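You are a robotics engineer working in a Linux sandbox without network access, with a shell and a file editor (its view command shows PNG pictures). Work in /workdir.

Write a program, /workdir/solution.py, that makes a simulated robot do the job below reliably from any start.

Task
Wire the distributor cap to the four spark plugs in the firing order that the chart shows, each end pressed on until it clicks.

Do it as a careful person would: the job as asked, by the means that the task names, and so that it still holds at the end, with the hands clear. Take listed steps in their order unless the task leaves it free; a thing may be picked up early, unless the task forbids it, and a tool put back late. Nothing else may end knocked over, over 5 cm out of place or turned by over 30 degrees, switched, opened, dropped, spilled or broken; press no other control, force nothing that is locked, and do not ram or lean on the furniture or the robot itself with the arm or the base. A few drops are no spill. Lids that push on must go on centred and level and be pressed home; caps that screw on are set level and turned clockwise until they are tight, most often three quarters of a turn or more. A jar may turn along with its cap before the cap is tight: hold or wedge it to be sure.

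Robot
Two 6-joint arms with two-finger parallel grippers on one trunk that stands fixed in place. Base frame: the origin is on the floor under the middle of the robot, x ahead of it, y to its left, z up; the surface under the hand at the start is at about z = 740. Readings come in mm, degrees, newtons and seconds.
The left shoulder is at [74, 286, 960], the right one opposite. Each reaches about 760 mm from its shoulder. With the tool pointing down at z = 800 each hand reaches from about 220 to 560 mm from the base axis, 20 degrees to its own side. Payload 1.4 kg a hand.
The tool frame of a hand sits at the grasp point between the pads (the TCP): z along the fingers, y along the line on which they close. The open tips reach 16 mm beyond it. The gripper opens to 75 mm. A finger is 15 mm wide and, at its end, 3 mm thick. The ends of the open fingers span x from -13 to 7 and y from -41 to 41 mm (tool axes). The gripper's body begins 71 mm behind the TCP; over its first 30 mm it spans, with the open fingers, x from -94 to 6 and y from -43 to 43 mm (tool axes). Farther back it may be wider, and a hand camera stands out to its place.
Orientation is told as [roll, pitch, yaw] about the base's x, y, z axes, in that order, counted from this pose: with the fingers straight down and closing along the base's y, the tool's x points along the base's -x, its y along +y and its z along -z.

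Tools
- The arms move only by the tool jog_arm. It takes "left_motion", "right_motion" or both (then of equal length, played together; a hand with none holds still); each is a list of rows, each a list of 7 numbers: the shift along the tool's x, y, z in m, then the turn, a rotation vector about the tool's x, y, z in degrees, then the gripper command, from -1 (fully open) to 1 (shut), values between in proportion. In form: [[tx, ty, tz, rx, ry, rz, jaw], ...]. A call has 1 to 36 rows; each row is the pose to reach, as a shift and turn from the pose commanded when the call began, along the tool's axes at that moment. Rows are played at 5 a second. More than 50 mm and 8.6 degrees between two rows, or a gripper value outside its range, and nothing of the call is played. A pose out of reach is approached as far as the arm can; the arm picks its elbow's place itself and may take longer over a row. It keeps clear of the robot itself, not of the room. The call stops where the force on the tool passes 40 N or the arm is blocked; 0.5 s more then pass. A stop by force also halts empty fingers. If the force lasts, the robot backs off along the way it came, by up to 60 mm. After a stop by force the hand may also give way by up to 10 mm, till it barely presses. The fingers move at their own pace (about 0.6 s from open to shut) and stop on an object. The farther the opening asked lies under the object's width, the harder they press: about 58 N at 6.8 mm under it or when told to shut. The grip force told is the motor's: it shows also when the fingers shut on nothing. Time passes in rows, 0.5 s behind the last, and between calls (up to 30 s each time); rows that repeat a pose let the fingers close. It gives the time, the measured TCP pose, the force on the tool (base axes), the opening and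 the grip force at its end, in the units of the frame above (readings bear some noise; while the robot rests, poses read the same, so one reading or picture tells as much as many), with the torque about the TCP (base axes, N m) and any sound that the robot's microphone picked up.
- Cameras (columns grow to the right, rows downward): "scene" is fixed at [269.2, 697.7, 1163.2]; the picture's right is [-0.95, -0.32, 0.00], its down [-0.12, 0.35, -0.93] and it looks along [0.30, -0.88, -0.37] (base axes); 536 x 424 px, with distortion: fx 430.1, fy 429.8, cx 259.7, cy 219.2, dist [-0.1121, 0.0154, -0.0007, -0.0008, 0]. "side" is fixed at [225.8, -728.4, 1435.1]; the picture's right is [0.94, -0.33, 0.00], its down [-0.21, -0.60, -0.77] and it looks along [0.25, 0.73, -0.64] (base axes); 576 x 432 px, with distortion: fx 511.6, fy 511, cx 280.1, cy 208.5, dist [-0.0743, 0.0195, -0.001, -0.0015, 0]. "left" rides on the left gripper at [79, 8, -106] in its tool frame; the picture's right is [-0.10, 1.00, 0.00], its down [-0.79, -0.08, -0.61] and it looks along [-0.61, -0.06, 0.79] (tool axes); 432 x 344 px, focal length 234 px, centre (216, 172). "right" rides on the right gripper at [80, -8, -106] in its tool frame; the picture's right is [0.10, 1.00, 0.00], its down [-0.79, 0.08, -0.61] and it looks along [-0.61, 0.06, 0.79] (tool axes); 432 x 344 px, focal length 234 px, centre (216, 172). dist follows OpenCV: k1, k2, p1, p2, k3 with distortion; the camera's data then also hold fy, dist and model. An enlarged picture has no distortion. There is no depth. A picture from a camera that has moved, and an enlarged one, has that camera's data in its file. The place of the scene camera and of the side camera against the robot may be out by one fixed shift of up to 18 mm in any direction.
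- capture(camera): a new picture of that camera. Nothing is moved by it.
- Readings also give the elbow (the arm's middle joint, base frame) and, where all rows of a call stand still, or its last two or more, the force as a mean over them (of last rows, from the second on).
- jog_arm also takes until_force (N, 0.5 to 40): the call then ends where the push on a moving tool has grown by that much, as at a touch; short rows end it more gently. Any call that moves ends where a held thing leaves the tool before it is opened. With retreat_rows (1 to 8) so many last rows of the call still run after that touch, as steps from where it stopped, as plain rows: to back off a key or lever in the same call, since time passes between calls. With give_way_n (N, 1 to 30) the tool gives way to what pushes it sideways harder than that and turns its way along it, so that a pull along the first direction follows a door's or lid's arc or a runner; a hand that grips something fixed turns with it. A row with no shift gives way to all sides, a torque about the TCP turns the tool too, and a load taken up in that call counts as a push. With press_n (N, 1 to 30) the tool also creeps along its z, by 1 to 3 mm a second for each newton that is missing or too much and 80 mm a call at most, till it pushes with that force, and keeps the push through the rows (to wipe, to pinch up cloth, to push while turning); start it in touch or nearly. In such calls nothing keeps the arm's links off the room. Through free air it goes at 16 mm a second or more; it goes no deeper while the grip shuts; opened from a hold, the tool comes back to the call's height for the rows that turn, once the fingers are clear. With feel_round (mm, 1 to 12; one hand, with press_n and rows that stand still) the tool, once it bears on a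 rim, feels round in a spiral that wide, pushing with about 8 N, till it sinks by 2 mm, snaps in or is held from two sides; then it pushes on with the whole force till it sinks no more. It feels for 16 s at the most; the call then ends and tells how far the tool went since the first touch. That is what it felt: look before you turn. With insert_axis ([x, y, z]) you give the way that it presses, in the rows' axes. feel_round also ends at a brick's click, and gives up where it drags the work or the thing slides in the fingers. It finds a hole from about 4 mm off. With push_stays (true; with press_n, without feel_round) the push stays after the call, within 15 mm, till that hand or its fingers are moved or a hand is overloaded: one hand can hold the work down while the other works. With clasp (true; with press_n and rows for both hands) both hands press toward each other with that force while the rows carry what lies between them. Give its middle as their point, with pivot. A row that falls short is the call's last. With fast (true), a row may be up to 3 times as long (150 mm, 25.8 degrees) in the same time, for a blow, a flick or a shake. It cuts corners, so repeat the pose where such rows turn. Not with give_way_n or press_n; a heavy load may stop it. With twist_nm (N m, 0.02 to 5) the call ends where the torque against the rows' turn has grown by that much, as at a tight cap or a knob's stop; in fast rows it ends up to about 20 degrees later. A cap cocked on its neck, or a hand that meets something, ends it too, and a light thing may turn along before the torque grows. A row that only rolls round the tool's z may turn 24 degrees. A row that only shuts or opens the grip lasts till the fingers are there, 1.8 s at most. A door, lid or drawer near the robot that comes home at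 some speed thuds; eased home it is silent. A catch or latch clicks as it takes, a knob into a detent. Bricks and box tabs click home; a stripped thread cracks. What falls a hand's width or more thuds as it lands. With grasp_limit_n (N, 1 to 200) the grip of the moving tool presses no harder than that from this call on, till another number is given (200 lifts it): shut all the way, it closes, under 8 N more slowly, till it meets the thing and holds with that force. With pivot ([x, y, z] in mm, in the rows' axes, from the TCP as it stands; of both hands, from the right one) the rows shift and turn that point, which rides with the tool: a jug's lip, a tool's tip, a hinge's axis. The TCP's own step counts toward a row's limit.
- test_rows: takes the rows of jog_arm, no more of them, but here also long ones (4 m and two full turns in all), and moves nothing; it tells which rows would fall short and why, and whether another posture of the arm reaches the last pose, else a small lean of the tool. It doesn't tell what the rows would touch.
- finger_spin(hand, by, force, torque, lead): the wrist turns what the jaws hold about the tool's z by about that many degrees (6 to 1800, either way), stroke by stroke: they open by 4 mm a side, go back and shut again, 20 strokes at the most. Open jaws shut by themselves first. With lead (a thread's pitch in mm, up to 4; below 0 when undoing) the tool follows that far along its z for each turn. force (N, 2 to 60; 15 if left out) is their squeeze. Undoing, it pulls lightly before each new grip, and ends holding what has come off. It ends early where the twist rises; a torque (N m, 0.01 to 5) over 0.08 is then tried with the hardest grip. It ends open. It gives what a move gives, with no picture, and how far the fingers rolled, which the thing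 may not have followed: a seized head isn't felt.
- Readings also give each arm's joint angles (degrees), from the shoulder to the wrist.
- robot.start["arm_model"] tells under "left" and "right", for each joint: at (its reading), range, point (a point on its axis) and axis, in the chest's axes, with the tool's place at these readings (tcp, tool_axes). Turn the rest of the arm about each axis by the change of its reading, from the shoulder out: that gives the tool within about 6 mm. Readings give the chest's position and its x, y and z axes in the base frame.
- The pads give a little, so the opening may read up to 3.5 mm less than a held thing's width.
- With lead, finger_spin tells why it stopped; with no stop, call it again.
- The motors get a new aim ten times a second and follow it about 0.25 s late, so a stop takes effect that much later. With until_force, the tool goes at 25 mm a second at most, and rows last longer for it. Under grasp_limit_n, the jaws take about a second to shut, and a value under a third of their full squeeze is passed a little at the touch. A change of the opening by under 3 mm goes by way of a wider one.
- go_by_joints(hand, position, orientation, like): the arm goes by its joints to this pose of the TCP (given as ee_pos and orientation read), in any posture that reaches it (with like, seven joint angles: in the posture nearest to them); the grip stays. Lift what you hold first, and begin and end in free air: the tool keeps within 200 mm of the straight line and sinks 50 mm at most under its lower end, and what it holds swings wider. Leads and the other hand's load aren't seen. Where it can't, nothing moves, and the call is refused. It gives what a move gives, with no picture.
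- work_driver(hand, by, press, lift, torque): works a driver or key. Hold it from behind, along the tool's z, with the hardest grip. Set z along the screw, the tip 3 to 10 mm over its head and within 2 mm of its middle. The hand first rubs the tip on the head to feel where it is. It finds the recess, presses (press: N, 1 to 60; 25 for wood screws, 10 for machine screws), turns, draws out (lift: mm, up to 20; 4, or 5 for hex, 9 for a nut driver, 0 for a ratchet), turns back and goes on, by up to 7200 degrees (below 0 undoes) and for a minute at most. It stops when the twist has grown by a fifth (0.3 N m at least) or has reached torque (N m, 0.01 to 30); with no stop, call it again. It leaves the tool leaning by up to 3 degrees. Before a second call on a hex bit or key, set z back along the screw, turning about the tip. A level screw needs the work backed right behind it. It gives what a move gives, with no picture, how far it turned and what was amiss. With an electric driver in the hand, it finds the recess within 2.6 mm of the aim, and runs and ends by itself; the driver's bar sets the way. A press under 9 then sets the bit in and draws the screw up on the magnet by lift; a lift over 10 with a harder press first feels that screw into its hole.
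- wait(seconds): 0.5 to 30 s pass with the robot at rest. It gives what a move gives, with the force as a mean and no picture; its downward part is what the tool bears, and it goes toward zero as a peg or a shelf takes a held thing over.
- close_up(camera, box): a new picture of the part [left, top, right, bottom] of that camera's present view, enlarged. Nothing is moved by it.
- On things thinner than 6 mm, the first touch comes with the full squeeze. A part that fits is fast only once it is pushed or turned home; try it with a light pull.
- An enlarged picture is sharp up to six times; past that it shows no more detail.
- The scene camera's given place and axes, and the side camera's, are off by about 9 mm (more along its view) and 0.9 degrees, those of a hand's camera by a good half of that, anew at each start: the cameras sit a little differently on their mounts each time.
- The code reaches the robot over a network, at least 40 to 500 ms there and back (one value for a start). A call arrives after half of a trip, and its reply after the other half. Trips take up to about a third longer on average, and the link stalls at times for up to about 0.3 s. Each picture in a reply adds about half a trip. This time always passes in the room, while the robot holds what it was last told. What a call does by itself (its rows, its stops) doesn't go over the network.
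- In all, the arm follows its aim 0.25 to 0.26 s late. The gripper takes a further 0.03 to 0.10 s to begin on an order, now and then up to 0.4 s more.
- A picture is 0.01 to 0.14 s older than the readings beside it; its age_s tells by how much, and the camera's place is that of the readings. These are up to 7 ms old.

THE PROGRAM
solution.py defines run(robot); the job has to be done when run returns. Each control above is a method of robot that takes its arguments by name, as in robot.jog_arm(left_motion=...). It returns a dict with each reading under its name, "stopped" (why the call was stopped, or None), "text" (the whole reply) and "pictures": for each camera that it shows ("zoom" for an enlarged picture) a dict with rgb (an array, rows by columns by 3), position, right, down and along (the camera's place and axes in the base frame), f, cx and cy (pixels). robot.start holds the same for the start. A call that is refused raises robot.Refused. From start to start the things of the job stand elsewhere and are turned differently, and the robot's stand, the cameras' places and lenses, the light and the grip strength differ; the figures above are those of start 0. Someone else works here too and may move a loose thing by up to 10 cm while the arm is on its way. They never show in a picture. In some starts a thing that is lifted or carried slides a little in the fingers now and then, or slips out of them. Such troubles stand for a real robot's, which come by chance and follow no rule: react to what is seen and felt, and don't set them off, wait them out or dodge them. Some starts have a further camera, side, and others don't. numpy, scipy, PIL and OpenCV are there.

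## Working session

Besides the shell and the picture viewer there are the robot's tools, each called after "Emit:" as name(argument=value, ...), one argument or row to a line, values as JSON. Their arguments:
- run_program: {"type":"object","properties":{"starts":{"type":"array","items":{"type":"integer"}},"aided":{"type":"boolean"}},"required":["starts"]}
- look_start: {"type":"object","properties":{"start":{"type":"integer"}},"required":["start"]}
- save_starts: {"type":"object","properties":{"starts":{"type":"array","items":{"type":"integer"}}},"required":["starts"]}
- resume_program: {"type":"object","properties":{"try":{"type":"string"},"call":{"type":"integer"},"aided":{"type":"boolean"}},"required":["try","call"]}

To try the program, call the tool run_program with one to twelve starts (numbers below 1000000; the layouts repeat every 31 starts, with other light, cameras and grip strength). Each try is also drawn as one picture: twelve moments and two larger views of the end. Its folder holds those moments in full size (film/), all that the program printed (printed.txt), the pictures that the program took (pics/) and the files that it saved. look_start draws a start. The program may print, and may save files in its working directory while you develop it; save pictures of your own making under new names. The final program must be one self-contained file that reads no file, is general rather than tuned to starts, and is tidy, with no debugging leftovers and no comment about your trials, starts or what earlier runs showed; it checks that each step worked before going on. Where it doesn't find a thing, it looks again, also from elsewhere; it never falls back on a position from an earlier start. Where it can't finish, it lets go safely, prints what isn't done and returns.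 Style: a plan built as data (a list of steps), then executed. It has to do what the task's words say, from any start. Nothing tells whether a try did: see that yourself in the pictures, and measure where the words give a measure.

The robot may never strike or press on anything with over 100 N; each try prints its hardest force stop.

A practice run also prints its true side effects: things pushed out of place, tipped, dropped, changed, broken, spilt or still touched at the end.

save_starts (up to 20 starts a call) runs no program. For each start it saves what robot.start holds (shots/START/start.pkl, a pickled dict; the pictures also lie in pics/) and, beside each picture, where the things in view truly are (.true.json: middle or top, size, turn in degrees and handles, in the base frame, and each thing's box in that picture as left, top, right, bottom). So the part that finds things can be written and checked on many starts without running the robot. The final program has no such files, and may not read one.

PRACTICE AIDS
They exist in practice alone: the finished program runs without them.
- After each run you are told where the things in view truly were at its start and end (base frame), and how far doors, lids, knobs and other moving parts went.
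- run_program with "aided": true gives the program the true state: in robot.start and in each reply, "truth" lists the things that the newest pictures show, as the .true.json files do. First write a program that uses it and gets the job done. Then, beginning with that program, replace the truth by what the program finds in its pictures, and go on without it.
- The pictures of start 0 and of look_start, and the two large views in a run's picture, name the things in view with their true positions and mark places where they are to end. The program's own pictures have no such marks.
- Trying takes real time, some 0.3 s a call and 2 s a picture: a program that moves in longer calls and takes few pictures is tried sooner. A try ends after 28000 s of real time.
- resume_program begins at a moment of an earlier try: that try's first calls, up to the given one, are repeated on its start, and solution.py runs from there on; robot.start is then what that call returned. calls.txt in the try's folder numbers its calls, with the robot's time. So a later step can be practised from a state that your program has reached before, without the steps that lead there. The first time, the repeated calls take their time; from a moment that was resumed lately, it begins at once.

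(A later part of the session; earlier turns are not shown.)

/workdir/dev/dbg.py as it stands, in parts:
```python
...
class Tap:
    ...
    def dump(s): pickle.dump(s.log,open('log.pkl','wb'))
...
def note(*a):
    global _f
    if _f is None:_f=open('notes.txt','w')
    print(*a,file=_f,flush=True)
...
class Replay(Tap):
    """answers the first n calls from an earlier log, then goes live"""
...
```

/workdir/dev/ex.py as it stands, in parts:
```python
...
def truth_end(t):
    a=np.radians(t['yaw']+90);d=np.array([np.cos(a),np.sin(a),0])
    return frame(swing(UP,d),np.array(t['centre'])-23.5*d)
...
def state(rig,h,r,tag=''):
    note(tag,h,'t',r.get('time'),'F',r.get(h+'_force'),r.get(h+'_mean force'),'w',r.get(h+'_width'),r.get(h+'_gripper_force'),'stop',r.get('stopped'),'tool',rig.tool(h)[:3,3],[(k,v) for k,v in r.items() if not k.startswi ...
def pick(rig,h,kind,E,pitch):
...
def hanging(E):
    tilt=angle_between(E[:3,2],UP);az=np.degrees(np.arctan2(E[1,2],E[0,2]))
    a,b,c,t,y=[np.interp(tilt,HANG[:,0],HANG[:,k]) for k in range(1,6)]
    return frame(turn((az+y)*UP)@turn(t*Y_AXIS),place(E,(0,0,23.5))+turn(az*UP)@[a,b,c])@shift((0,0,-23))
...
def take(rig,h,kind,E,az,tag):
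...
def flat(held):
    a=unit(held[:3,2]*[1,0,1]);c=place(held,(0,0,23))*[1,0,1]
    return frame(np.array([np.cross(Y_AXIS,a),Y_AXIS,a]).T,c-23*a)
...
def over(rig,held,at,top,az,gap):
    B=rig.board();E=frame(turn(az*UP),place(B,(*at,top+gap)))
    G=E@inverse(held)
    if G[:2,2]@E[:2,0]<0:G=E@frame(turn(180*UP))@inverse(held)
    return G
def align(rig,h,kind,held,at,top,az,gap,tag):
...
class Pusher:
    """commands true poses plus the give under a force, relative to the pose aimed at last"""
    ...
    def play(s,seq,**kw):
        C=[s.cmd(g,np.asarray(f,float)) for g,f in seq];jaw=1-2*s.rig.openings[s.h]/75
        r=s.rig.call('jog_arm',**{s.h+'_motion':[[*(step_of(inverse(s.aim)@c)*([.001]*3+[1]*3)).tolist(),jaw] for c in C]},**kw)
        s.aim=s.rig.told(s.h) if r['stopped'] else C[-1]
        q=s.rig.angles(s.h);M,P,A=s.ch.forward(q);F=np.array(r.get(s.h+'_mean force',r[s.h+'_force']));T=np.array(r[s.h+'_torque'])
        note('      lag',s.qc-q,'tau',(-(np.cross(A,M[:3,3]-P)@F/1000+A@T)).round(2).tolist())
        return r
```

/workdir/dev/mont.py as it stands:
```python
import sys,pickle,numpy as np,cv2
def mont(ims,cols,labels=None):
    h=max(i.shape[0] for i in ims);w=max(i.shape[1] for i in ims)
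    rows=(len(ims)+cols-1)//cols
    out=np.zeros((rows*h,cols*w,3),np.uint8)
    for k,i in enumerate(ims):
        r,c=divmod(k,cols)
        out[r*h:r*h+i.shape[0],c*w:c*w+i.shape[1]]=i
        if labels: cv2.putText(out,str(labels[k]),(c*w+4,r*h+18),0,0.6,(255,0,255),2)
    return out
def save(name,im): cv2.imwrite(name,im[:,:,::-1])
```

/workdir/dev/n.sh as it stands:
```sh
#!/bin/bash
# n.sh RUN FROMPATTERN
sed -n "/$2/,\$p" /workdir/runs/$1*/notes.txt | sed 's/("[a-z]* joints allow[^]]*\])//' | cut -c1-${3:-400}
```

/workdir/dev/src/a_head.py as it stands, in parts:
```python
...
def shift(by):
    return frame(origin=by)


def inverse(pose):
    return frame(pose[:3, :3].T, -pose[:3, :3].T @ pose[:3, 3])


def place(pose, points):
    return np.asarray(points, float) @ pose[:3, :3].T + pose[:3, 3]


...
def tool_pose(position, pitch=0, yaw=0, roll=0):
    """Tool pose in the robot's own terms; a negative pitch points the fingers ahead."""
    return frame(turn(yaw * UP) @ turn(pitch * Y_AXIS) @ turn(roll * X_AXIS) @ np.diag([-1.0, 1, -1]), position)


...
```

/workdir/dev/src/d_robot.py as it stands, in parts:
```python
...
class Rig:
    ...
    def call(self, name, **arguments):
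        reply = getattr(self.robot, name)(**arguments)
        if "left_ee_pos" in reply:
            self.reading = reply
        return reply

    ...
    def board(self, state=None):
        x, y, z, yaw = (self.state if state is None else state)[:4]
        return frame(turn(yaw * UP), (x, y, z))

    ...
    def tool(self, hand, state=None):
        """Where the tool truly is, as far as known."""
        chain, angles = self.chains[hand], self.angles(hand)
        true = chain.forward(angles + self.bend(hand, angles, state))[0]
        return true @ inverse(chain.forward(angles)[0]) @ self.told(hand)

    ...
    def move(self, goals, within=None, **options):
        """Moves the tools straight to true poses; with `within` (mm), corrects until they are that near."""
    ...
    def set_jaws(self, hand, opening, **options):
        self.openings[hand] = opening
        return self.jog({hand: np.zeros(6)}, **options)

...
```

View /workdir/view/a.png

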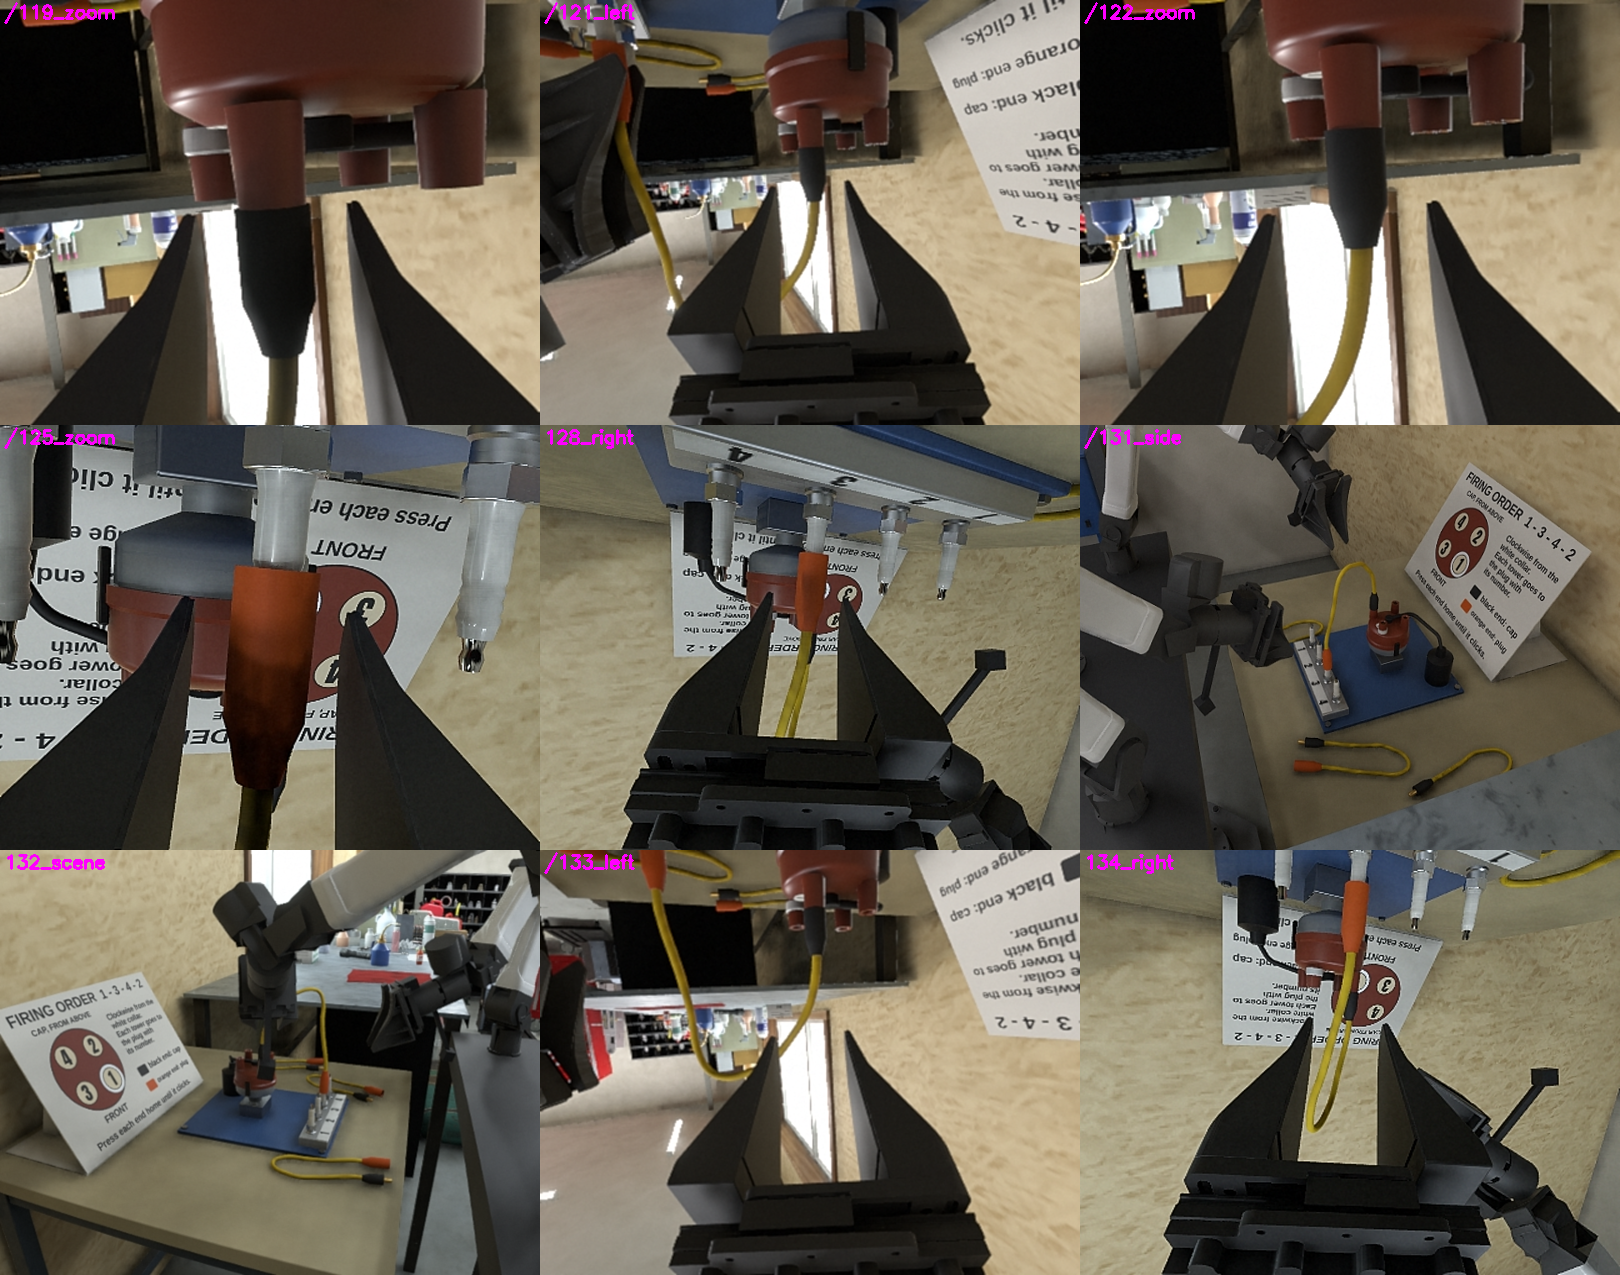

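```bash
cd /workdir; tail -1 runs/013_start0/calls.txt; cat >> dev/ex.py <<'E'
def insert(rig,h,kind,held,at,top,az,tag):
    A=lambda gap:over(rig,held,at,top,az,gap)
    rig.move({h:A(14)},pace=15)
    held,D=align(rig,h,kind,held,at,top,az,14,tag+'1')
    rig.move({h:D@A(5)},pace=6)
    held,D=align(rig,h,kind,held,at,top,az,4,tag+'2')
    def tip():
        p=place(inverse(D@rig.board()),place(rig.tool(h)@held,(0,0,0)))-[*at,top];note('   tip',p);return p
    P=Pusher(rig,h)
    r=P.play([(D@A(g),-f*UP) for g,f in((3,0),(2,0),(1,0),(0,.5),(-2,1),(-4,2),(-5,3),(-5,4),(-5,4),(-5,4))]);state(rig,h,r,'enter');d=-tip()[2];f0=4
    for f in (7,11,15,19):
        if d<2:break
        G=D@A(-d-2)
        r=P.play([(G,-x*UP) for x in((f0+f)/2,f,f,f)]);state(rig,h,r,f'press {f}');d=-tip()[2];f0=f
        if 'heard' in r or r['stopped']:break
    if not r['stopped']:r=P.play([(D@A(-d+.25*f0),-x*UP) for x in np.r_[np.linspace(f0,0,7),0,0]]);state(rig,h,r,'relax');tip()
    align(rig,h,kind,held,at,top,az,0,tag+'3')
E
cat > solution.py <<'E'
import sys; sys.path.insert(0,'/workdir/dev')
from ex import *
import exp013
def run(robot):
    robot=Replay(robot,'013_start0',110)
    try: main(robot)
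    finally: robot.dump()
def main(robot):
    rig=exp013.main(robot);note('here',len(robot.log))
    rig.move({'left':shift((0,60,30))@rig.tool('left'),'right':shift((0,-80,20))@rig.tool('right')})
    rig.move({h:tool_pose((290,SIDE[h]*300,1000)) for h in HANDS})
    T=[t for t in robot.start['truth'] if t['name'].startswith('black') and t['centre'][1]==-205][0]
    H={'right':flat(pick(rig,'right','black',truth_end(T),28))}
    rig.move({'right':tool_pose((340,-250,1080),-55,20)},pace=30)
    rig.move({'right':tool_pose((350,40,1080),-55,80)},pace=30)
    rig.move({'right':tool_pose((350,70,1030),-35,85)},pace=30)
    rig.move({'left':tool_pose((360,330,1000),-70,-70)})
    E=hanging(rig.tool('right')@H['right']);note('expected',place(E,(0,0,23)))
    H['left']=take(rig,'left','orange',E,-72,'b')
    job={'right':('black',TOWERS[1],TOWER_TOP,68),'left':('orange',PLUGS[1],PLUG_TOP,-25)}
    def at(h,gap):return over(rig,H[h],*job[h][1:],gap)
    rig.call('capture',camera='side')
    rig.move({'right':shift((0,0,50))@rig.tool('right'),'left':shift((0,30,50))@rig.tool('left')},pace=25)
    rig.move({'left':at('left',200),'right':at('right',190)},pace=25)
    rig.call('capture',camera='side');rig.call('capture',camera='scene')
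    rig.move({'left':at('left',50),'right':at('right',50)},pace=25)
    for h in ('right','left'):insert(rig,h,job[h][0],H[h],*job[h][1:],h)
    for h in HANDS:
        rig.set_jaws(h,34);rig.move({h:rig.tool(h)@shift((0,0,-50))},pace=20)
    rig.move({h:shift((0,0,40))@rig.tool(h)@shift((0,0,-60)) for h in HANDS})
    for c in ('side','scene','left','right'):rig.call('capture',camera=c)
E
echo "    return rig" >> dev/exp013.py
cd /tmp/rp; export OMP_NUM_THREADS=1; python3 -c "
import sys;sys.path.insert(0,'/workdir')
import solution
try: solution.run(None)
except StopIteration: pass
"; tail -1 notes.txt; cd /workdir; grep -ho '"name": "firing[^}]*}' shots/*/pics/*.true.json | cut -c1-330 | head -5
```

```text
110 114.7 s capture
here 111
```

Emit:
resume_program(
  try="013_start0",
  call=110,
  aided=true,
)

```text
start 0: the program ran to its end; ended at 198 s after 71 calls; force stops 0; side effects: none; picture: runs/014_start0/film.png
truly, at the start (base frame, mm): ignition lead middle [409.0, 230.0, 745.0]; black lead end middle [307.0, 215.0, 748.0], turned -68.0 degrees; orange lead end middle [325.0, 170.0, 749.0], turned -68.0 degrees; ignition lead middle [391.0, 90.0, 745.0]; black lead end middle [289.0, 99.0, 748.0], turned -83.0 degrees; orange lead end middle [295.0, 51.0, 749.0], turned -83.0 degrees; ignition lead middle [431.0, -266.0, 745.0]; black lead end middle [348.0, -205.0, 748.0], turned -113.0 degrees; orange lead end middle [330.0, -249.0, 749.0], turned -113.0 degrees; ignition lead middle [594.0, -353.0, 745.0]; black lead end middle [491.0, -350.0, 748.0], turned -78.0 degrees; orange lead end middle [502.0, -397.0, 749.0], turned -78.0 degrees
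truly, at the end (base frame, mm): ignition lead middle [455.0, -78.0, 945.0]; black lead end middle [529.0, -42.0, 883.0], turned -161.0 degrees; orange lead end middle [417.0, -91.0, 824.0], turned -107.0 degrees; ignition lead middle [391.0, 90.0, 745.0]; black lead end middle [289.0, 99.0, 748.0], turned -83.0 degrees; orange lead end middle [295.0, 51.0, 749.0], turned -83.0 degrees; ignition lead middle [478.0, -20.0, 944.0]; black lead end middle [529.0, -88.0, 883.0], turned -21.0 degrees; orange lead end middle [421.0, 12.0, 829.0], turned 50.0 degrees; ignition lead middle [594.0, -353.0, 745.0]; black lead end middle [491.0, -350.0, 748.0], turned -78.0 degrees; orange lead end middle [502.0, -397.0, 749.0], turned -78.0 degrees; firing order chart middle [830.0, 24.0, 873.0], turned -90.0 degrees
```

```bash
cd /workdir; dev/n.sh 014 '^here 111' 200 | grep -v 'lag'
```

```text
here 111
locate black 0.81 [ 1.9  4.  -0.4 -0.4  0.2  0. ] [0.7 0.3 0.1 0.4 1.  0. ]
end [ 349.4 -200.7  747.9] -22.53417243131556
down right t 133.8 F [0.3, -0.4, 1.7] None w 49.6 0.1 stop None tool [ 351.7 -200.5  755.9] [, ('stops so far', 1)]
[-0.7  1.2 -3.2 -0.2 -0.3 -0.2]
shut right t 135.2 F [0.9, -0.5, 0.9] [1.42, -0.25, 1.08] w 15.6 57.6 stop None tool [ 351.9 -200.2  755.7] [, ('stops so far', 1)]
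up right t 137.6 F [-0.4, -0.4, -1.2] None w 15.6 58.1 stop None tool [ 347.9 -200.7  904.5] [('right hand out of reach, approached as far as the arm can', 'row 9 (row 9: joint 4 at its end (1 is at t
expected [392.8 114.4 976. ]
take posture [  8.8  -0.  139.7 -29.4  28.5 -15.2] [ -8.9  -6.6 133.5  14.   13.8 -47.3]
[('bla', [529.0, -42.0, 883.0], -161.0, 1), ('ora', [417.0, -91.0, 824.0], -107.0, 1), ('bla', [348.0, 71.0, 1024.0], -5.0, 29), ('ora', [393.0, 114.0, 972.0], 6.0, 18)]
locate orange 0.53 [ 4.2  3.4 -8.5  7.2  1.8  0. ] [4.  0.9 0.7 2.3 5.8 0. ]
seen [389.3 115.6 966.6] [0.1, 0.33, 0.94]
[('bla', [529.0, -42.0, 883.0], -161.0, 1), ('ora', [417.0, -91.0, 824.0], -107.0, 1), ('bla', [348.0, 71.0, 1024.0], -5.0, 29), ('ora', [393.0, 114.0, 972.0], 6.0, 18)]
locate orange 0.75 [-1.  -0.2  0.8  3.5 -1.3  0. ] [0.9 0.3 0.2 0.6 1.7 0. ]
seen [389.6 115.  967.6] [0.16, 0.31, 0.94]
locate orange 0.64 [-1.1 -0.6  2.8 -0.5 -0.4  0. ] [0.5 0.2 0.2 0.9 2.5 0. ]
before shut [15.9 -0.7  8.9] [-0.9, -0.01, -0.44]
shut left t 159.2 F [0.6, 0.6, -0.4] [1.13, -0.04, 0.08] w 16.6 58.0 stop None tool [390.8 114.8 967.3] [, ('stops so far', 1)]
board True 0.62 5 [-2.1 -1.  -3.4  0.2 -0.3 -0.3] [0.5 0.6 0.5 0.2 0.1 0.1]
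held 0.57 [-0.5  0.2 -0.4  0.   0.3 -0. ] [0.6 0.1 0.1 0.2 1.  0. ] [19.7  0.2 18.4] [-0.89, -0.0, -0.46]
miss [-2.2  4.8 18.6] tilt [-0.005, -0.006, 1.0]
board True 0.64 1 [-1.3  0.2 -1.2  0.1 -0.  -0.3] [0.3 0.4 0.3 0.1 0.1 0.1]
held 0.58 [-0.1  0.   0.   0.   0.1  0. ] [0.6 0.1 0.1 0.2 1.  0. ] [19.8  0.2 18.3] [-0.89, -0.0, -0.46]
miss [3.9 1.9 4.9] tilt [-0.004, -0.003, 1.0]
enter right t 172.6 F [-1.7, -0.6, 4.3] [-2.78, -0.07, 4.38] w 15.6 57.9 stop None tool [524.5 -93.1 892.6] [, ('stops so far', 1)]
   tip [-0.9 -0.4 -4.7]
press 7 right t 173.9 F [-0.5, 1.0, 6.8] [-0.29, 0.27, 7.71] w 15.6 58.2 stop None tool [524.6 -93.6 888.5] [, ('stops so far', 1)]
   tip [-0.9 -1.  -8.8]
press 11 right t 175.3 F [-0.7, -1.0, 11.6] [-0.77, -0.56, 11.92] w 15.6 57.6 stop None tool [524.2 -93.6 885.9] [, ('stops so far', 1)]
   tip [ -1.4  -0.9 -11.4]
press 15 right t 176.7 F [-0.7, -0.8, 14.6] [-1.89, -0.29, 15.35] w 15.6 57.7 stop None tool [522.7 -94.1 880.1] [, ('heard', 'snap'), ('stops so far', 1)]
   tip [ -3.2  -1.4 -17.3]
relax right t 179.1 F [-3.1, -0.5, 1.3] [-2.39, -0.52, 0.18] w 15.6 58.2 stop None tool [524.6 -92.7 884.5] [, ('stops so far', 1)]
   tip [ -0.8   0.3 -12.7]
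board True 0.66 2 [-0.6 -0.3 -1.6 -0.2 -0.1 -0.2] [0.4 0.2 0.2 0.1 0.1 0.1]
held 0.38 [ 1.   0.   0.3  0.  -0.2  0. ] [0.8 0.2 0.1 0.4 1.5 0. ] [19.   0.2 19.1] [-0.89, -0.0, -0.46]
miss [  0.8   2.1 -12.4] tilt [0.004, -0.01, 1.0]
board True 0.52 4 [-1.5  0.3 -1.7  0.2  0.3 -0.5] [0.2 0.2 0.2 0.1 0.1 0.1]
held 0.32 [-0.1  0.1 -2.5  0.1  0.9 -0. ] [1.2 0.2 0.2 0.8 2.  0. ] [18.4  0.1  9.7] [-0.91, -0.0, -0.42]
miss [ 1.1 -0.9 12.4] tilt [0.012, -0.017, 1.0]
board True 0.56 3 [-1.9  1.1 -0.7  0.2  0.2 -0.3] [0.2 0.2 0.2 0.  0.1 0.1]
held 0.32 [-0.1 -0.   0.1  0.2  0.3 -0. ] [1.2 0.2 0.2 0.8 2.  0. ] [18.4  0.2  9.5] [-0.91, -0.0, -0.42]
miss [ 1.2 -0.3  4.4] tilt [0.003, 0.003, 1.0]
enter left t 186.2 F [1.6, 0.1, 3.4] [1.45, -0.3, 3.26] w 16.6 58.1 stop None tool [409.8  14.1 838.7] [, ('stops so far', 1)]
   tip [-0.4 -0.6 -3.2]
press 7 left t 187.6 F [5.3, -2.5, 3.4] [4.4, -1.97, 3.89] w 16.6 58.1 stop None tool [409.4  14.  835.1] [, ('stops so far', 1)]
   tip [-0.9 -0.7 -6.8]
press 11 left t 188.9 F [4.0, -1.2, 6.8] [3.56, -2.14, 7.6] w 16.6 58.7 stop None tool [408.3  14.  829.1] [, ('stops so far', 1)]
   tip [ -2.   -0.6 -12.8]
press 15 left t 190.8 F [1.0, -0.6, 0.6] [4.69, -2.67, 10.39] w 16.6 57.9 stop stopped in row 4 (left hand): the arm was blocked; the commanded pose is now the measured one tool [413.5  13.3 827.3] [,
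   tip [  3.5  -1.5 -14.6]
board True 0.34 4 [-1.8  0.9 -1.8 -0.2  0.1 -0.2] [0.2 0.4 0.2 0.1 0.1 0.1]
held 0.37 [-0.1  0.   1.5  0.3 -0.4  0. ] [1.2 0.1 0.3 0.4 2.5 0. ] [17.   0.3  8.9] [-0.91, -0.01, -0.42]
miss [  4.8  -2.4 -13.7] tilt [-0.015, 0.012, 1.0]
```

```bash
cd /workdir; ls; ls dev dev/src runs runs/014_start0 | head -150; wc -l dev/src/* dev/ex.py dev/dbg.py solution.py
```

```text
dev
pics
runs
shots
solution.py
start0
view
dev:
__pycache__
ba0.py
bm.py
boards.pkl
build.py
cal.pkl
core.py
dbg.py
ex.py
exp010.py
exp013.py
lib.py
mont.py
n.sh
par.json
refine.py
show.py
sol.py
src
t1.py
t10.py
t11.py
t2.py
t3.py
t4.py
t5.py
t6.py
t7.py
t8.py
t9.py

dev/src:
a_head.py
b_vision.py
c_models.py
d_robot.py

runs:
003_start0
004_start0
005_start0
006_start0
007_start20
007_start21
007_start4
007_start9
008_start0
009_start0
010_start0
011_start0
011_start35
012_start0
013_start0
014_start0

runs/014_start0:
alignleft1.png
alignleft2.png
alignleft3.png
alignright1.png
alignright2.png
alignright3.png
calls.txt
film
film.png
log.pkl
notes.txt
pick_left.png
pick_right.png
pics
printed.txt
solution.py
take.png
takeb.png
   84 dev/src/a_head.py
  229 dev/src/b_vision.py
   74 dev/src/c_models.py
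  196 dev/src/d_robot.py
  139 dev/ex.py
   45 dev/dbg.py
   31 solution.py
  798 total
```

```bash
cd /workdir; cat dev/src/a_head.py dev/src/b_vision.py dev/src/c_models.py
```

```text
"""Wires a distributor cap to four spark plugs."""
import cv2
import numpy as np
from scipy.spatial.transform import Rotation

X_AXIS, Y_AXIS, UP = np.eye(3)
HANDS = ("left", "right")
OTHER = {"left": "right", "right": "left"}
SIDE = {"left": 1, "right": -1}
TABLE = 740.0


class Trouble(Exception):
    """A step did not work."""


# ---------------------------------------------------------------- geometry

def unit(v):
    v = np.asarray(v, float)
    return v / np.maximum(np.linalg.norm(v, axis=-1, keepdims=True), 1e-9)


def turn(degrees):
    """Rotation matrix of a rotation vector given in degrees."""
    return cv2.Rodrigues(np.radians(np.asarray(degrees, float)))[0]


def turn_of(rotation):
    return np.degrees(Rotation.from_matrix(rotation).as_rotvec())


def angle_between(a, b):
    return np.degrees(np.arccos(np.clip((unit(a) * unit(b)).sum(-1), -1, 1)))


def swing(a, b):
    """The shortest rotation that takes direction a to direction b."""
    return turn(unit(np.cross(a, b)) * angle_between(a, b))


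def frame(rotation=np.eye(3), origin=(0, 0, 0)):
    pose = np.eye(4)
    pose[:3, :3], pose[:3, 3] = rotation, origin
    return pose


def shift(by):
    return frame(origin=by)


def inverse(pose):
    return frame(pose[:3, :3].T, -pose[:3, :3].T @ pose[:3, 3])


def place(pose, points):
    return np.asarray(points, float) @ pose[:3, :3].T + pose[:3, 3]


def nudge(step):
    """Pose of a step: three shifts in mm, then a rotation vector in degrees."""
    return frame(turn(step[3:]), step[:3])


def step_of(pose):
    return np.r_[pose[:3, 3], turn_of(pose[:3, :3])]


def squared_up(columns):
    u, _, v = np.linalg.svd(np.array(columns, float).T)
    return u @ v


def tool_pose(position, pitch=0, yaw=0, roll=0):
    """Tool pose in the robot's own terms; a negative pitch points the fingers ahead."""
    return frame(turn(yaw * UP) @ turn(pitch * Y_AXIS) @ turn(roll * X_AXIS) @ np.diag([-1.0, 1, -1]), position)


def ramp(x, low, high):
    return np.clip((x - low) / (high - low), 0, 1)


def scatter_of(*sigmas):
    return np.diag(np.square(np.array(sigmas, float)))
# ---------------------------------------------------------------- pictures and shapes

def likeness(rgb, colour):
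    """How well each pixel matches a named colour, from 0 to 1."""
    r, g, b = (rgb[..., k] + 3 for k in range(3))
    top, low = np.maximum(np.maximum(r, g), b), np.minimum(np.minimum(r, g), b)
    purity, hue = (top - low) / top, (g - b) / np.maximum(r - b, 1)
    if colour == "red":
        return ramp(r / g, 1.35, 1.7) * ramp(hue, 0.3, 0.2) * ramp(r, 14, 24)
    if colour == "orange":
        return ramp(r / g, 1.4, 1.7) * ramp(hue, 0.12, 0.2) * ramp(purity, 0.55, 0.68) * ramp(r, 25, 40)
    if colour == "yellow":
        return ramp(r / g, 1.55, 1.4) * ramp(g / b, 2.0, 2.7) * ramp(r, 25, 40)
    if colour == "blue":
        return ramp(b / r, 1.3, 1.8) * ramp(b, 18, 30)
    if colour == "white":
        return ramp(purity, 0.28, 0.16) * ramp(top, 60, 90)
    if colour == "black":
        return ramp(top, 85, 60) * ramp(top - low, 26, 14)
    if colour == "grey":
        return ramp(top, 130, 95) * ramp(purity, 0.4, 0.25)
    if colour == "brass":
        return ramp(r / b, 1.3, 1.7)
    return np.ones_like(r)


class View:
    """A picture with its lens; `pose` takes camera axes to the world."""

    def __init__(self, picture, pose=None, balance=1.0):
        self.rgb = cv2.GaussianBlur(picture["rgb"].astype(np.float32) * np.float32(balance), (0, 0), 0.7)
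        self.size = np.array(self.rgb.shape[1::-1])
        self.focal = np.array([picture["f"], picture.get("fy", picture["f"])])
        self.centre = np.array([picture["cx"], picture["cy"]]) - 0.5
        self.dist = np.array(picture.get("dist", np.zeros(5)), float)
        told = frame(squared_up([picture[k] for k in ("right", "down", "along")]), picture["position"])
        self.pose = told if pose is None else pose

    def project(self, points):
        local = place(inverse(self.pose), points)
        flat = local[..., :2] / np.maximum(local[..., 2:], 1e-3)
        r2 = np.minimum((flat ** 2).sum(-1, keepdims=True), 2)
        return flat * (1 + self.dist[0] * r2 + self.dist[1] * r2 ** 2) * self.focal + self.centre

    def rays(self, pixels):
        flat = seen = (np.asarray(pixels, float) - self.centre) / self.focal
        for _ in range(4 if self.dist.any() else 0):
            r2 = (flat ** 2).sum(-1, keepdims=True)
            flat = seen / (1 + self.dist[0] * r2 + self.dist[1] * r2 ** 2)
        return np.concatenate([flat, np.ones_like(flat[..., :1])], -1) @ self.pose[:3, :3].T

    def on_level(self, pixels, z):
        rays, eye = self.rays(pixels), self.pose[:3, 3]
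        return eye + rays * (z - eye[2]) / np.minimum(rays[..., 2:], -1e-3)

    def shows(self, pixels, margin=0):
        return ((pixels >= margin) & (pixels <= self.size - 1 - margin)).all(-1)

    def colours(self, pixels):
        grid = np.clip(pixels, -9, 9999).astype(np.float32).reshape(-1, pixels.shape[-2], 2)
        found = cv2.remap(self.rgb, grid, None, cv2.INTER_LINEAR, borderMode=cv2.BORDER_REPLICATE)
        return found.reshape(pixels.shape[:-1] + (3,))

    def edge_profile(self, pixels, normals, colours, reach):
        """Along each normal, pixel by pixel, how much it looks like the border of that colour."""
        steps = np.arange(-reach - 4, reach + 5)
        line = pixels[:, None] + steps[:, None] * normals[:, None]
        rgb = self.colours(line)
        tone = rgb ** 0.75
        slope = np.linalg.norm(tone[:, 2:] - tone[:, :-2], axis=-1)
        match = np.zeros(rgb.shape[:2])
        for colour in set(colours):
            match[colours == colour] = likeness(rgb[colours == colour], colour)
        inner = np.maximum(match[:, 2:-6], match[:, 1:-7])
        outer = np.minimum(match[:, 6:-2], match[:, 7:-1])
        cable = likeness(rgb, "yellow")
        cable[colours == "brass"] = 0
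        clear = 1 - np.maximum(cable[:, 2:-6], cable[:, 6:-2])
        before, here, after = slope[:, 2:-4], slope[:, 3:-3], slope[:, 4:-2]
        peak = (here >= before) & (here > after) & self.shows(line[:, 4:-4], 2)
        score = peak * ramp(here, 0.7, 2.5) * (here / (here + 3)) * inner * (1 - 0.6 * outer) * clear
        exact = steps[4:-4] + 0.5 * (after - before) / np.maximum(2 * here - before - after, 1e-3)
        return score, exact


class Shape:
    """A rigid body made of upright cone sections and boxes, each of one colour."""

    def __init__(self, turned, boxes=()):
        cones = [(colour, (x, y, z0, z1, r0, r1)) for colour, (x, y), profile in turned
                 for (z0, r0), (z1, r1) in zip(profile, profile[1:]) if z1 > z0]
        self.cones = np.array([c for _, c in cones], float).reshape(-1, 6)
        self.boxes = np.array([b for _, *b in boxes], float).reshape(-1, 2, 3)
        self.colours = np.array([c for c, _ in cones] + [b[0] for b in boxes] + ["none"])

    def hit(self, eye, rays):
        """Index of the piece that each ray meets first, or -1."""
        x, y, z0, z1, r0, r1 = self.cones.T
        dx, dy, dz = (rays[:, k:k + 1] + 1e-9 for k in range(3))
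        ox, oy, taper = eye[0] - x, eye[1] - y, (r1 - r0) / (z1 - z0)
        radius = r0 + taper * (eye[2] - z0)
        a = dx ** 2 + dy ** 2 - (taper * dz) ** 2
        b = ox * dx + oy * dy - radius * taper * dz
        root = b ** 2 - a * (ox ** 2 + oy ** 2 - radius ** 2)
        t = (-b - np.sqrt(np.maximum(root, 0))) / a
        z = eye[2] + t * dz
        depth = np.where((root > 0) & (t > 0) & (z > z0) & (z < z1), t, np.inf)
        for level, r in ((z0, r0), (z1, r1)):
            t = (level - eye[2]) / dz
            depth = np.minimum(depth, np.where((t > 0) & (np.hypot(ox + t * dx, oy + t * dy) < r), t, np.inf))
        t = (self.boxes - eye) / (rays[:, None, None] + 1e-9)
        enter, leave = t.min(2).max(-1), t.max(2).min(-1)
        depth = np.c_[depth, np.where((enter < leave) & (enter > 0), enter, np.inf)]
        return np.where(np.isfinite(depth.min(1)), depth.argmin(1), -1)

    def curves(self, eye, gap):
        """Points, tangents and pieces of all curves that may show as an outline from `eye`."""
        found = []

        def line(piece, a, b):
            count = int(np.linalg.norm(b - a) / (gap * np.linalg.norm((a + b) / 2 - eye)) + 0.5)
            along = (np.arange(count)[:, None] + 0.5) / max(count, 1)
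            found.append((a + along * (b - a), np.tile(unit(b - a), (count, 1)), np.full(count, piece)))

        for piece, (x, y, z0, z1, r0, r1) in enumerate(self.cones):
            for z, r in ((z0, r0), (z1, r1)):
                count = int(2 * np.pi * r / (gap * np.linalg.norm(eye - (x, y, z)))) + 1
                angle = np.arange(count) * 2 * np.pi / count
                cos, sin, zero = np.cos(angle), np.sin(angle), np.zeros(count)
                found.append((np.c_[x + r * cos, y + r * sin, z + zero], np.c_[-sin, cos, zero], np.full(count, piece)))
            graze = (r0 + (r1 - r0) * (eye[2] - z0) / (z1 - z0)) / np.hypot(eye[0] - x, eye[1] - y)
            for side in (-1, 1) if abs(graze) < 1 else ():
                angle = np.arctan2(eye[1] - y, eye[0] - x) + side * np.arccos(graze)
                out = np.array([np.cos(angle), np.sin(angle), 0])
                line(piece, (x, y, z0) + r0 * out, (x, y, z1) + r1 * out)
        for piece, box in enumerate(self.boxes, len(self.cones)):
            for corner in np.ndindex(2, 2, 2):
                for axis in np.flatnonzero(np.array(corner) == 0):
                    line(piece, box[corner, (0, 1, 2)], box[corner + (np.arange(3) == axis), (0, 1, 2)])
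        return [np.concatenate(part) for part in zip(*found)]

    def outline(self, view, pose, spacing=5):
        """Visible outline points in the shape's frame, their outward picture normals and colours."""
        back = inverse(pose)
        eye = place(back, view.pose[:3, 3])
        points, tangents, pieces = self.curves(eye, spacing / view.focal[0])
        pixels = view.project(place(pose, points))
        along = view.project(place(pose, points + 0.2 * tangents)) - pixels
        scale = 0.2 * view.focal[0] / np.linalg.norm(points - eye, axis=1)
        keep = view.shows(pixels, 3) & (np.linalg.norm(along, axis=1) > 0.3 * scale)
        keep &= ~np.isin(self.colours[pieces], ["plain"])
        points, pieces, pixels = points[keep], pieces[keep], pixels[keep]
        normals = unit(along[keep]) @ np.array([[0, 1], [-1, 0]])
        one, other = (self.hit(eye, view.rays(pixels + s * normals) @ back[:3, :3].T) for s in (-0.3, 0.3))
        inward = (one == pieces) & (self.colours[other] != self.colours[pieces])
        outward = (other == pieces) & (self.colours[one] != self.colours[pieces])
        keep = inward | outward
        return points[keep], (normals * np.where(inward, 1, -1)[:, None])[keep], self.colours[pieces[keep]]


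def match_edges(view, world, normals, colours, reach):
    """For outline points, the offset in pixels to the likeliest edge and how much it counts."""
    score, exact = view.edge_profile(view.project(world), normals, colours, reach)
    best = (score * np.exp(-0.5 * (exact / (0.8 * reach)) ** 2)).argmax(1)
    rows = np.arange(len(best))
    return exact[rows, best], ramp(score[rows, best], 0.05, 0.4)


def fit(shape, moved, views, scatter, reaches, step=np.zeros(6)):
    """Fits a shape's outline to views. `moved(step)` is its pose, `scatter` the prior covariance of the step.

    Returns the step, its covariance and the share of the outline that lies on edges.
    """
    prior = np.linalg.inv(scatter)
    for reach in reaches:
        terms = []
        for view in views:
            points, normals, colours = shape.outline(view, moved(step))
            if len(points):
                world = place(moved(step), points)
                offset, weight = match_edges(view, world, normals, colours, reach)
                terms.append((view, points, normals, (view.project(world) * normals).sum(1) + offset, weight))
        if not terms:
            return step, scatter, 0.0
        found = np.concatenate([t[4] for t in terms])

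        def misses(by):
            at = moved(by)
            return np.concatenate([(v.project(place(at, p)) * n).sum(1) - goal for v, p, n, goal, _ in terms])

        for width in (0.5, 0.35, 0.25, 0.2):
            miss = misses(step)
            slopes = np.array([(misses(step + 0.01 * e) - miss) / 0.01 for e in np.eye(6)]).T
            noise = max(0.6, width * reach)
            weight = found / (1 + (miss / noise) ** 2) ** 2 / (2 * noise) ** 2
            certainty = slopes.T @ (slopes * weight[:, None]) + prior
            step = step - np.linalg.solve(certainty, slopes.T @ (weight * miss) + prior @ step)
    return step, np.linalg.inv(certainty), (found * (np.abs(misses(step)) < 1.2)).mean()


def search(shape, moved, views, scatter, blurs):
    """Rough placing of a shape: random steps, narrowed to those whose outline parts the colours best."""
    chance = np.random.default_rng(0)
    mean, spread, prior = np.zeros(6), 1.7 * scatter, np.linalg.inv(scatter)
    maps = [{c: likeness(view.rgb, c) for c in set(shape.colours) - {"plain", "metal", "none"}} for view in views]
    for blur in blurs:
        trials = chance.multivariate_normal(mean, spread, 800)
        score, count = np.zeros(len(trials)), 1
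        for view, likes in zip(views, maps):
            points, normals, colours = shape.outline(view, moved(mean), 7)
            pixels = view.project(place(moved(mean), points))
            slopes = np.array([view.project(place(moved(mean + 0.1 * e), points)) - pixels for e in np.eye(6)]) / 0.1
            at = pixels + np.tensordot(trials - mean, slopes, 1)
            for colour, like in likes.items():
                own = colours == colour
                if own.any():
                    soft = cv2.GaussianBlur(like, (0, 0), 0.6 * blur)
                    inner, outer = (cv2.remap(soft, (at[:, own] + s * normals[own]).astype(np.float32), None,
                                              cv2.INTER_LINEAR, borderMode=cv2.BORDER_REPLICATE) for s in (-blur, blur))
                    score, count = score + (inner - outer).sum(1), count + own.sum()
        best = trials[np.argsort(0.002 * (trials @ prior * trials).sum(1) - score / count)[:40]]
        mean, spread = best.mean(0), 1.5 * np.cov(best.T) + 0.0004 * scatter
    return mean


def stepping(pose, pivot):
    """The poses that `pose` takes when steps are made in the axes of `pivot`."""
    rest = inverse(pivot) @ pose
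    return lambda step: pivot @ nudge(step) @ rest
class Fingers:
    """The outline of the open fingers as their own hand's camera sees it."""

    colours = np.array(["grey"])
    line = np.array([[-43.5, 37.5, -43.6], [-26.0, 37.5, -16.3], [-11.4, 37.5, 5.6], [2.6, 37.5, 16.0],
                     [6.0, 40.2, 16.0], [9.0, 40.1, 5.0], [6.6, 44.1, -8.0], [9.4, 45.7, -22.0],
                     [8.5, 52.8, -36.0], [8.6, 58.5, -50.0]])

    def outline(self, view, pose, spacing=3):
        points, normals = [], []
        for side in (1, -1):
            line = self.line * [1, side, 1]
            pixels = view.project(place(pose, line))
            for a, b, u, v in zip(line, line[1:], pixels, pixels[1:]):
                count = max(1, int(np.linalg.norm(v - u) / spacing))
                points.append(a + (np.arange(count)[:, None] + 0.5) / count * (b - a))
                normals.append(np.tile(side * unit(v - u) @ np.array([[0, -1], [1, 0]]), (count, 1)))
        points = np.concatenate(points)
        return points, np.concatenate(normals), np.repeat(self.colours, len(points))


# The board's frame: origin on the table under the cap's middle, x away from the plugs, y to the left.
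TOWERS = {1: (-23.0, -23.0), 3: (-23.0, 23.0), 4: (23.0, 23.0), 2: (23.0, -23.0)}
PLUGS = {1: (-135.2, 78.0), 2: (-135.2, 26.0), 3: (-135.2, -26.0), 4: (-135.2, -78.0)}
TOWER_TOP, PLUG_TOP = 130.6, 80.0
BOARD_PARTS = (
    [("red", (0, 0), [(74.7, 42.65), (82, 42.65), (85, 40.2), (104, 39.4), (107.5, 36.1), (108.1, 35)]),
     ("white", TOWERS[1], [(110.3, 9.28), (118.1, 9.28)]),
     ("plain", (0, 0), [(34, 13), (50, 13), (60, 40), (74.7, 40)]),
     ("plain", (0, 0), [(108, 7), (118, 7)]),
     ("black", (81, -75), [(6, 25.3), (60.5, 25.3)])]
    + [("red", at, [(106.1, 8.15), (TOWER_TOP, 7.2)]) for at in TOWERS.values()]
    + [part for at in PLUGS.values() for part in (
        ("plain", at, [(24.2, 9.5), (39.6, 9)]),
        ("white", at, [(39.6, 5.76), (70, 4.96), (71.8, 4.4)]),
        ("metal", at, [(71.8, 2.55), (PLUG_TOP, 2.55)]))])
BOARD_BOXES = [("blue", (-174.8, -124.6, 0), (115, 124.6, 6)), ("plain", (-170, -106, 6), (-120, 106, 24.2)),
               ("plain", (-26, -26, 6), (26, 26, 34)), ("white", (-170.9, -103.7, 24.2), (-150.1, 103.7, 24.3))]
BOARD = Shape(BOARD_PARTS, BOARD_BOXES)

# A lead end's frame: origin at its open tip, z toward the cable.
END_PARTS = {
    "orange": [("orange", [(0, 8.8), (31.4, 8.8), (46, 4.75)]), ("plain", [(46, 3.5), (56, 3.5)])],
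    "black": [("brass", [(0, 2.4), (2, 3.75), (12.75, 3.75)]), ("black", [(12.75, 8.5), (34.3, 8.5), (47, 4.85)]),
              ("plain", [(47, 3.5), (57, 3.5)])]}
ENDS = {kind: Shape([(colour, (0, 0), profile) for colour, profile in parts]) for kind, parts in END_PARTS.items()}


def board_score(view, poses):
    """How well a view shows the board's colours at each of several poses."""
    x, y = np.meshgrid(np.arange(-110, 110, 20), np.arange(-110, 111, 20))
    ring = np.array([[-186, -137, 0], [127, -137, 0], [127, 137, 0], [-186, 137, 0], [-186, -137, 0]])
    probes = [("blue", np.c_[x.ravel(), y.ravel(), np.full(x.size, 6)], 1.0),
              ("blue", np.concatenate([np.linspace(a, b, 14) for a, b in zip(ring, ring[1:])]), -1.0),
              ("white", np.linspace((-158, -95, 23), (-158, 95, 23), 12), 0.4),
              ("red", np.array([(a, b, z) for a in (-22, 0, 22) for b in (-22, 0, 22) for z in (92, 102)]), 0.5)]
    total = 0
    for colour, points, weight in probes:
        like = cv2.GaussianBlur(likeness(view.rgb, colour), (0, 0), 1.5)
        pixels = view.project(np.einsum("nij,pj->npi", poses[:, :3, :3], points) + poses[:, None, :3, 3])
        column, row = np.moveaxis(np.clip(pixels, 0, view.size - 1).round().astype(int), -1, 0)
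        total = total + weight * (like[row, column] * view.shows(pixels)).mean(1)
    return total


def find_board(views):
    """The board's rough x, y and yaw on the table, and how well the views bear it out."""
    best = np.array([500.0, -80, 0])
    for spans, gaps in (((200, 260, 32), (20, 20, 8)), ((20, 20, 8), (5, 5, 2))):
        grid = best + np.stack(np.meshgrid(*[np.arange(-s, s + 1, g) for s, g in zip(spans, gaps)]), -1).reshape(-1, 3)
        poses = np.array([frame(turn(yaw * UP), (x, y, TABLE)) for x, y, yaw in grid])
        scores = sum(board_score(view, poses) for view in views) / len(views)
        best = grid[scores.argmax()]
    return best, scores.max()
```

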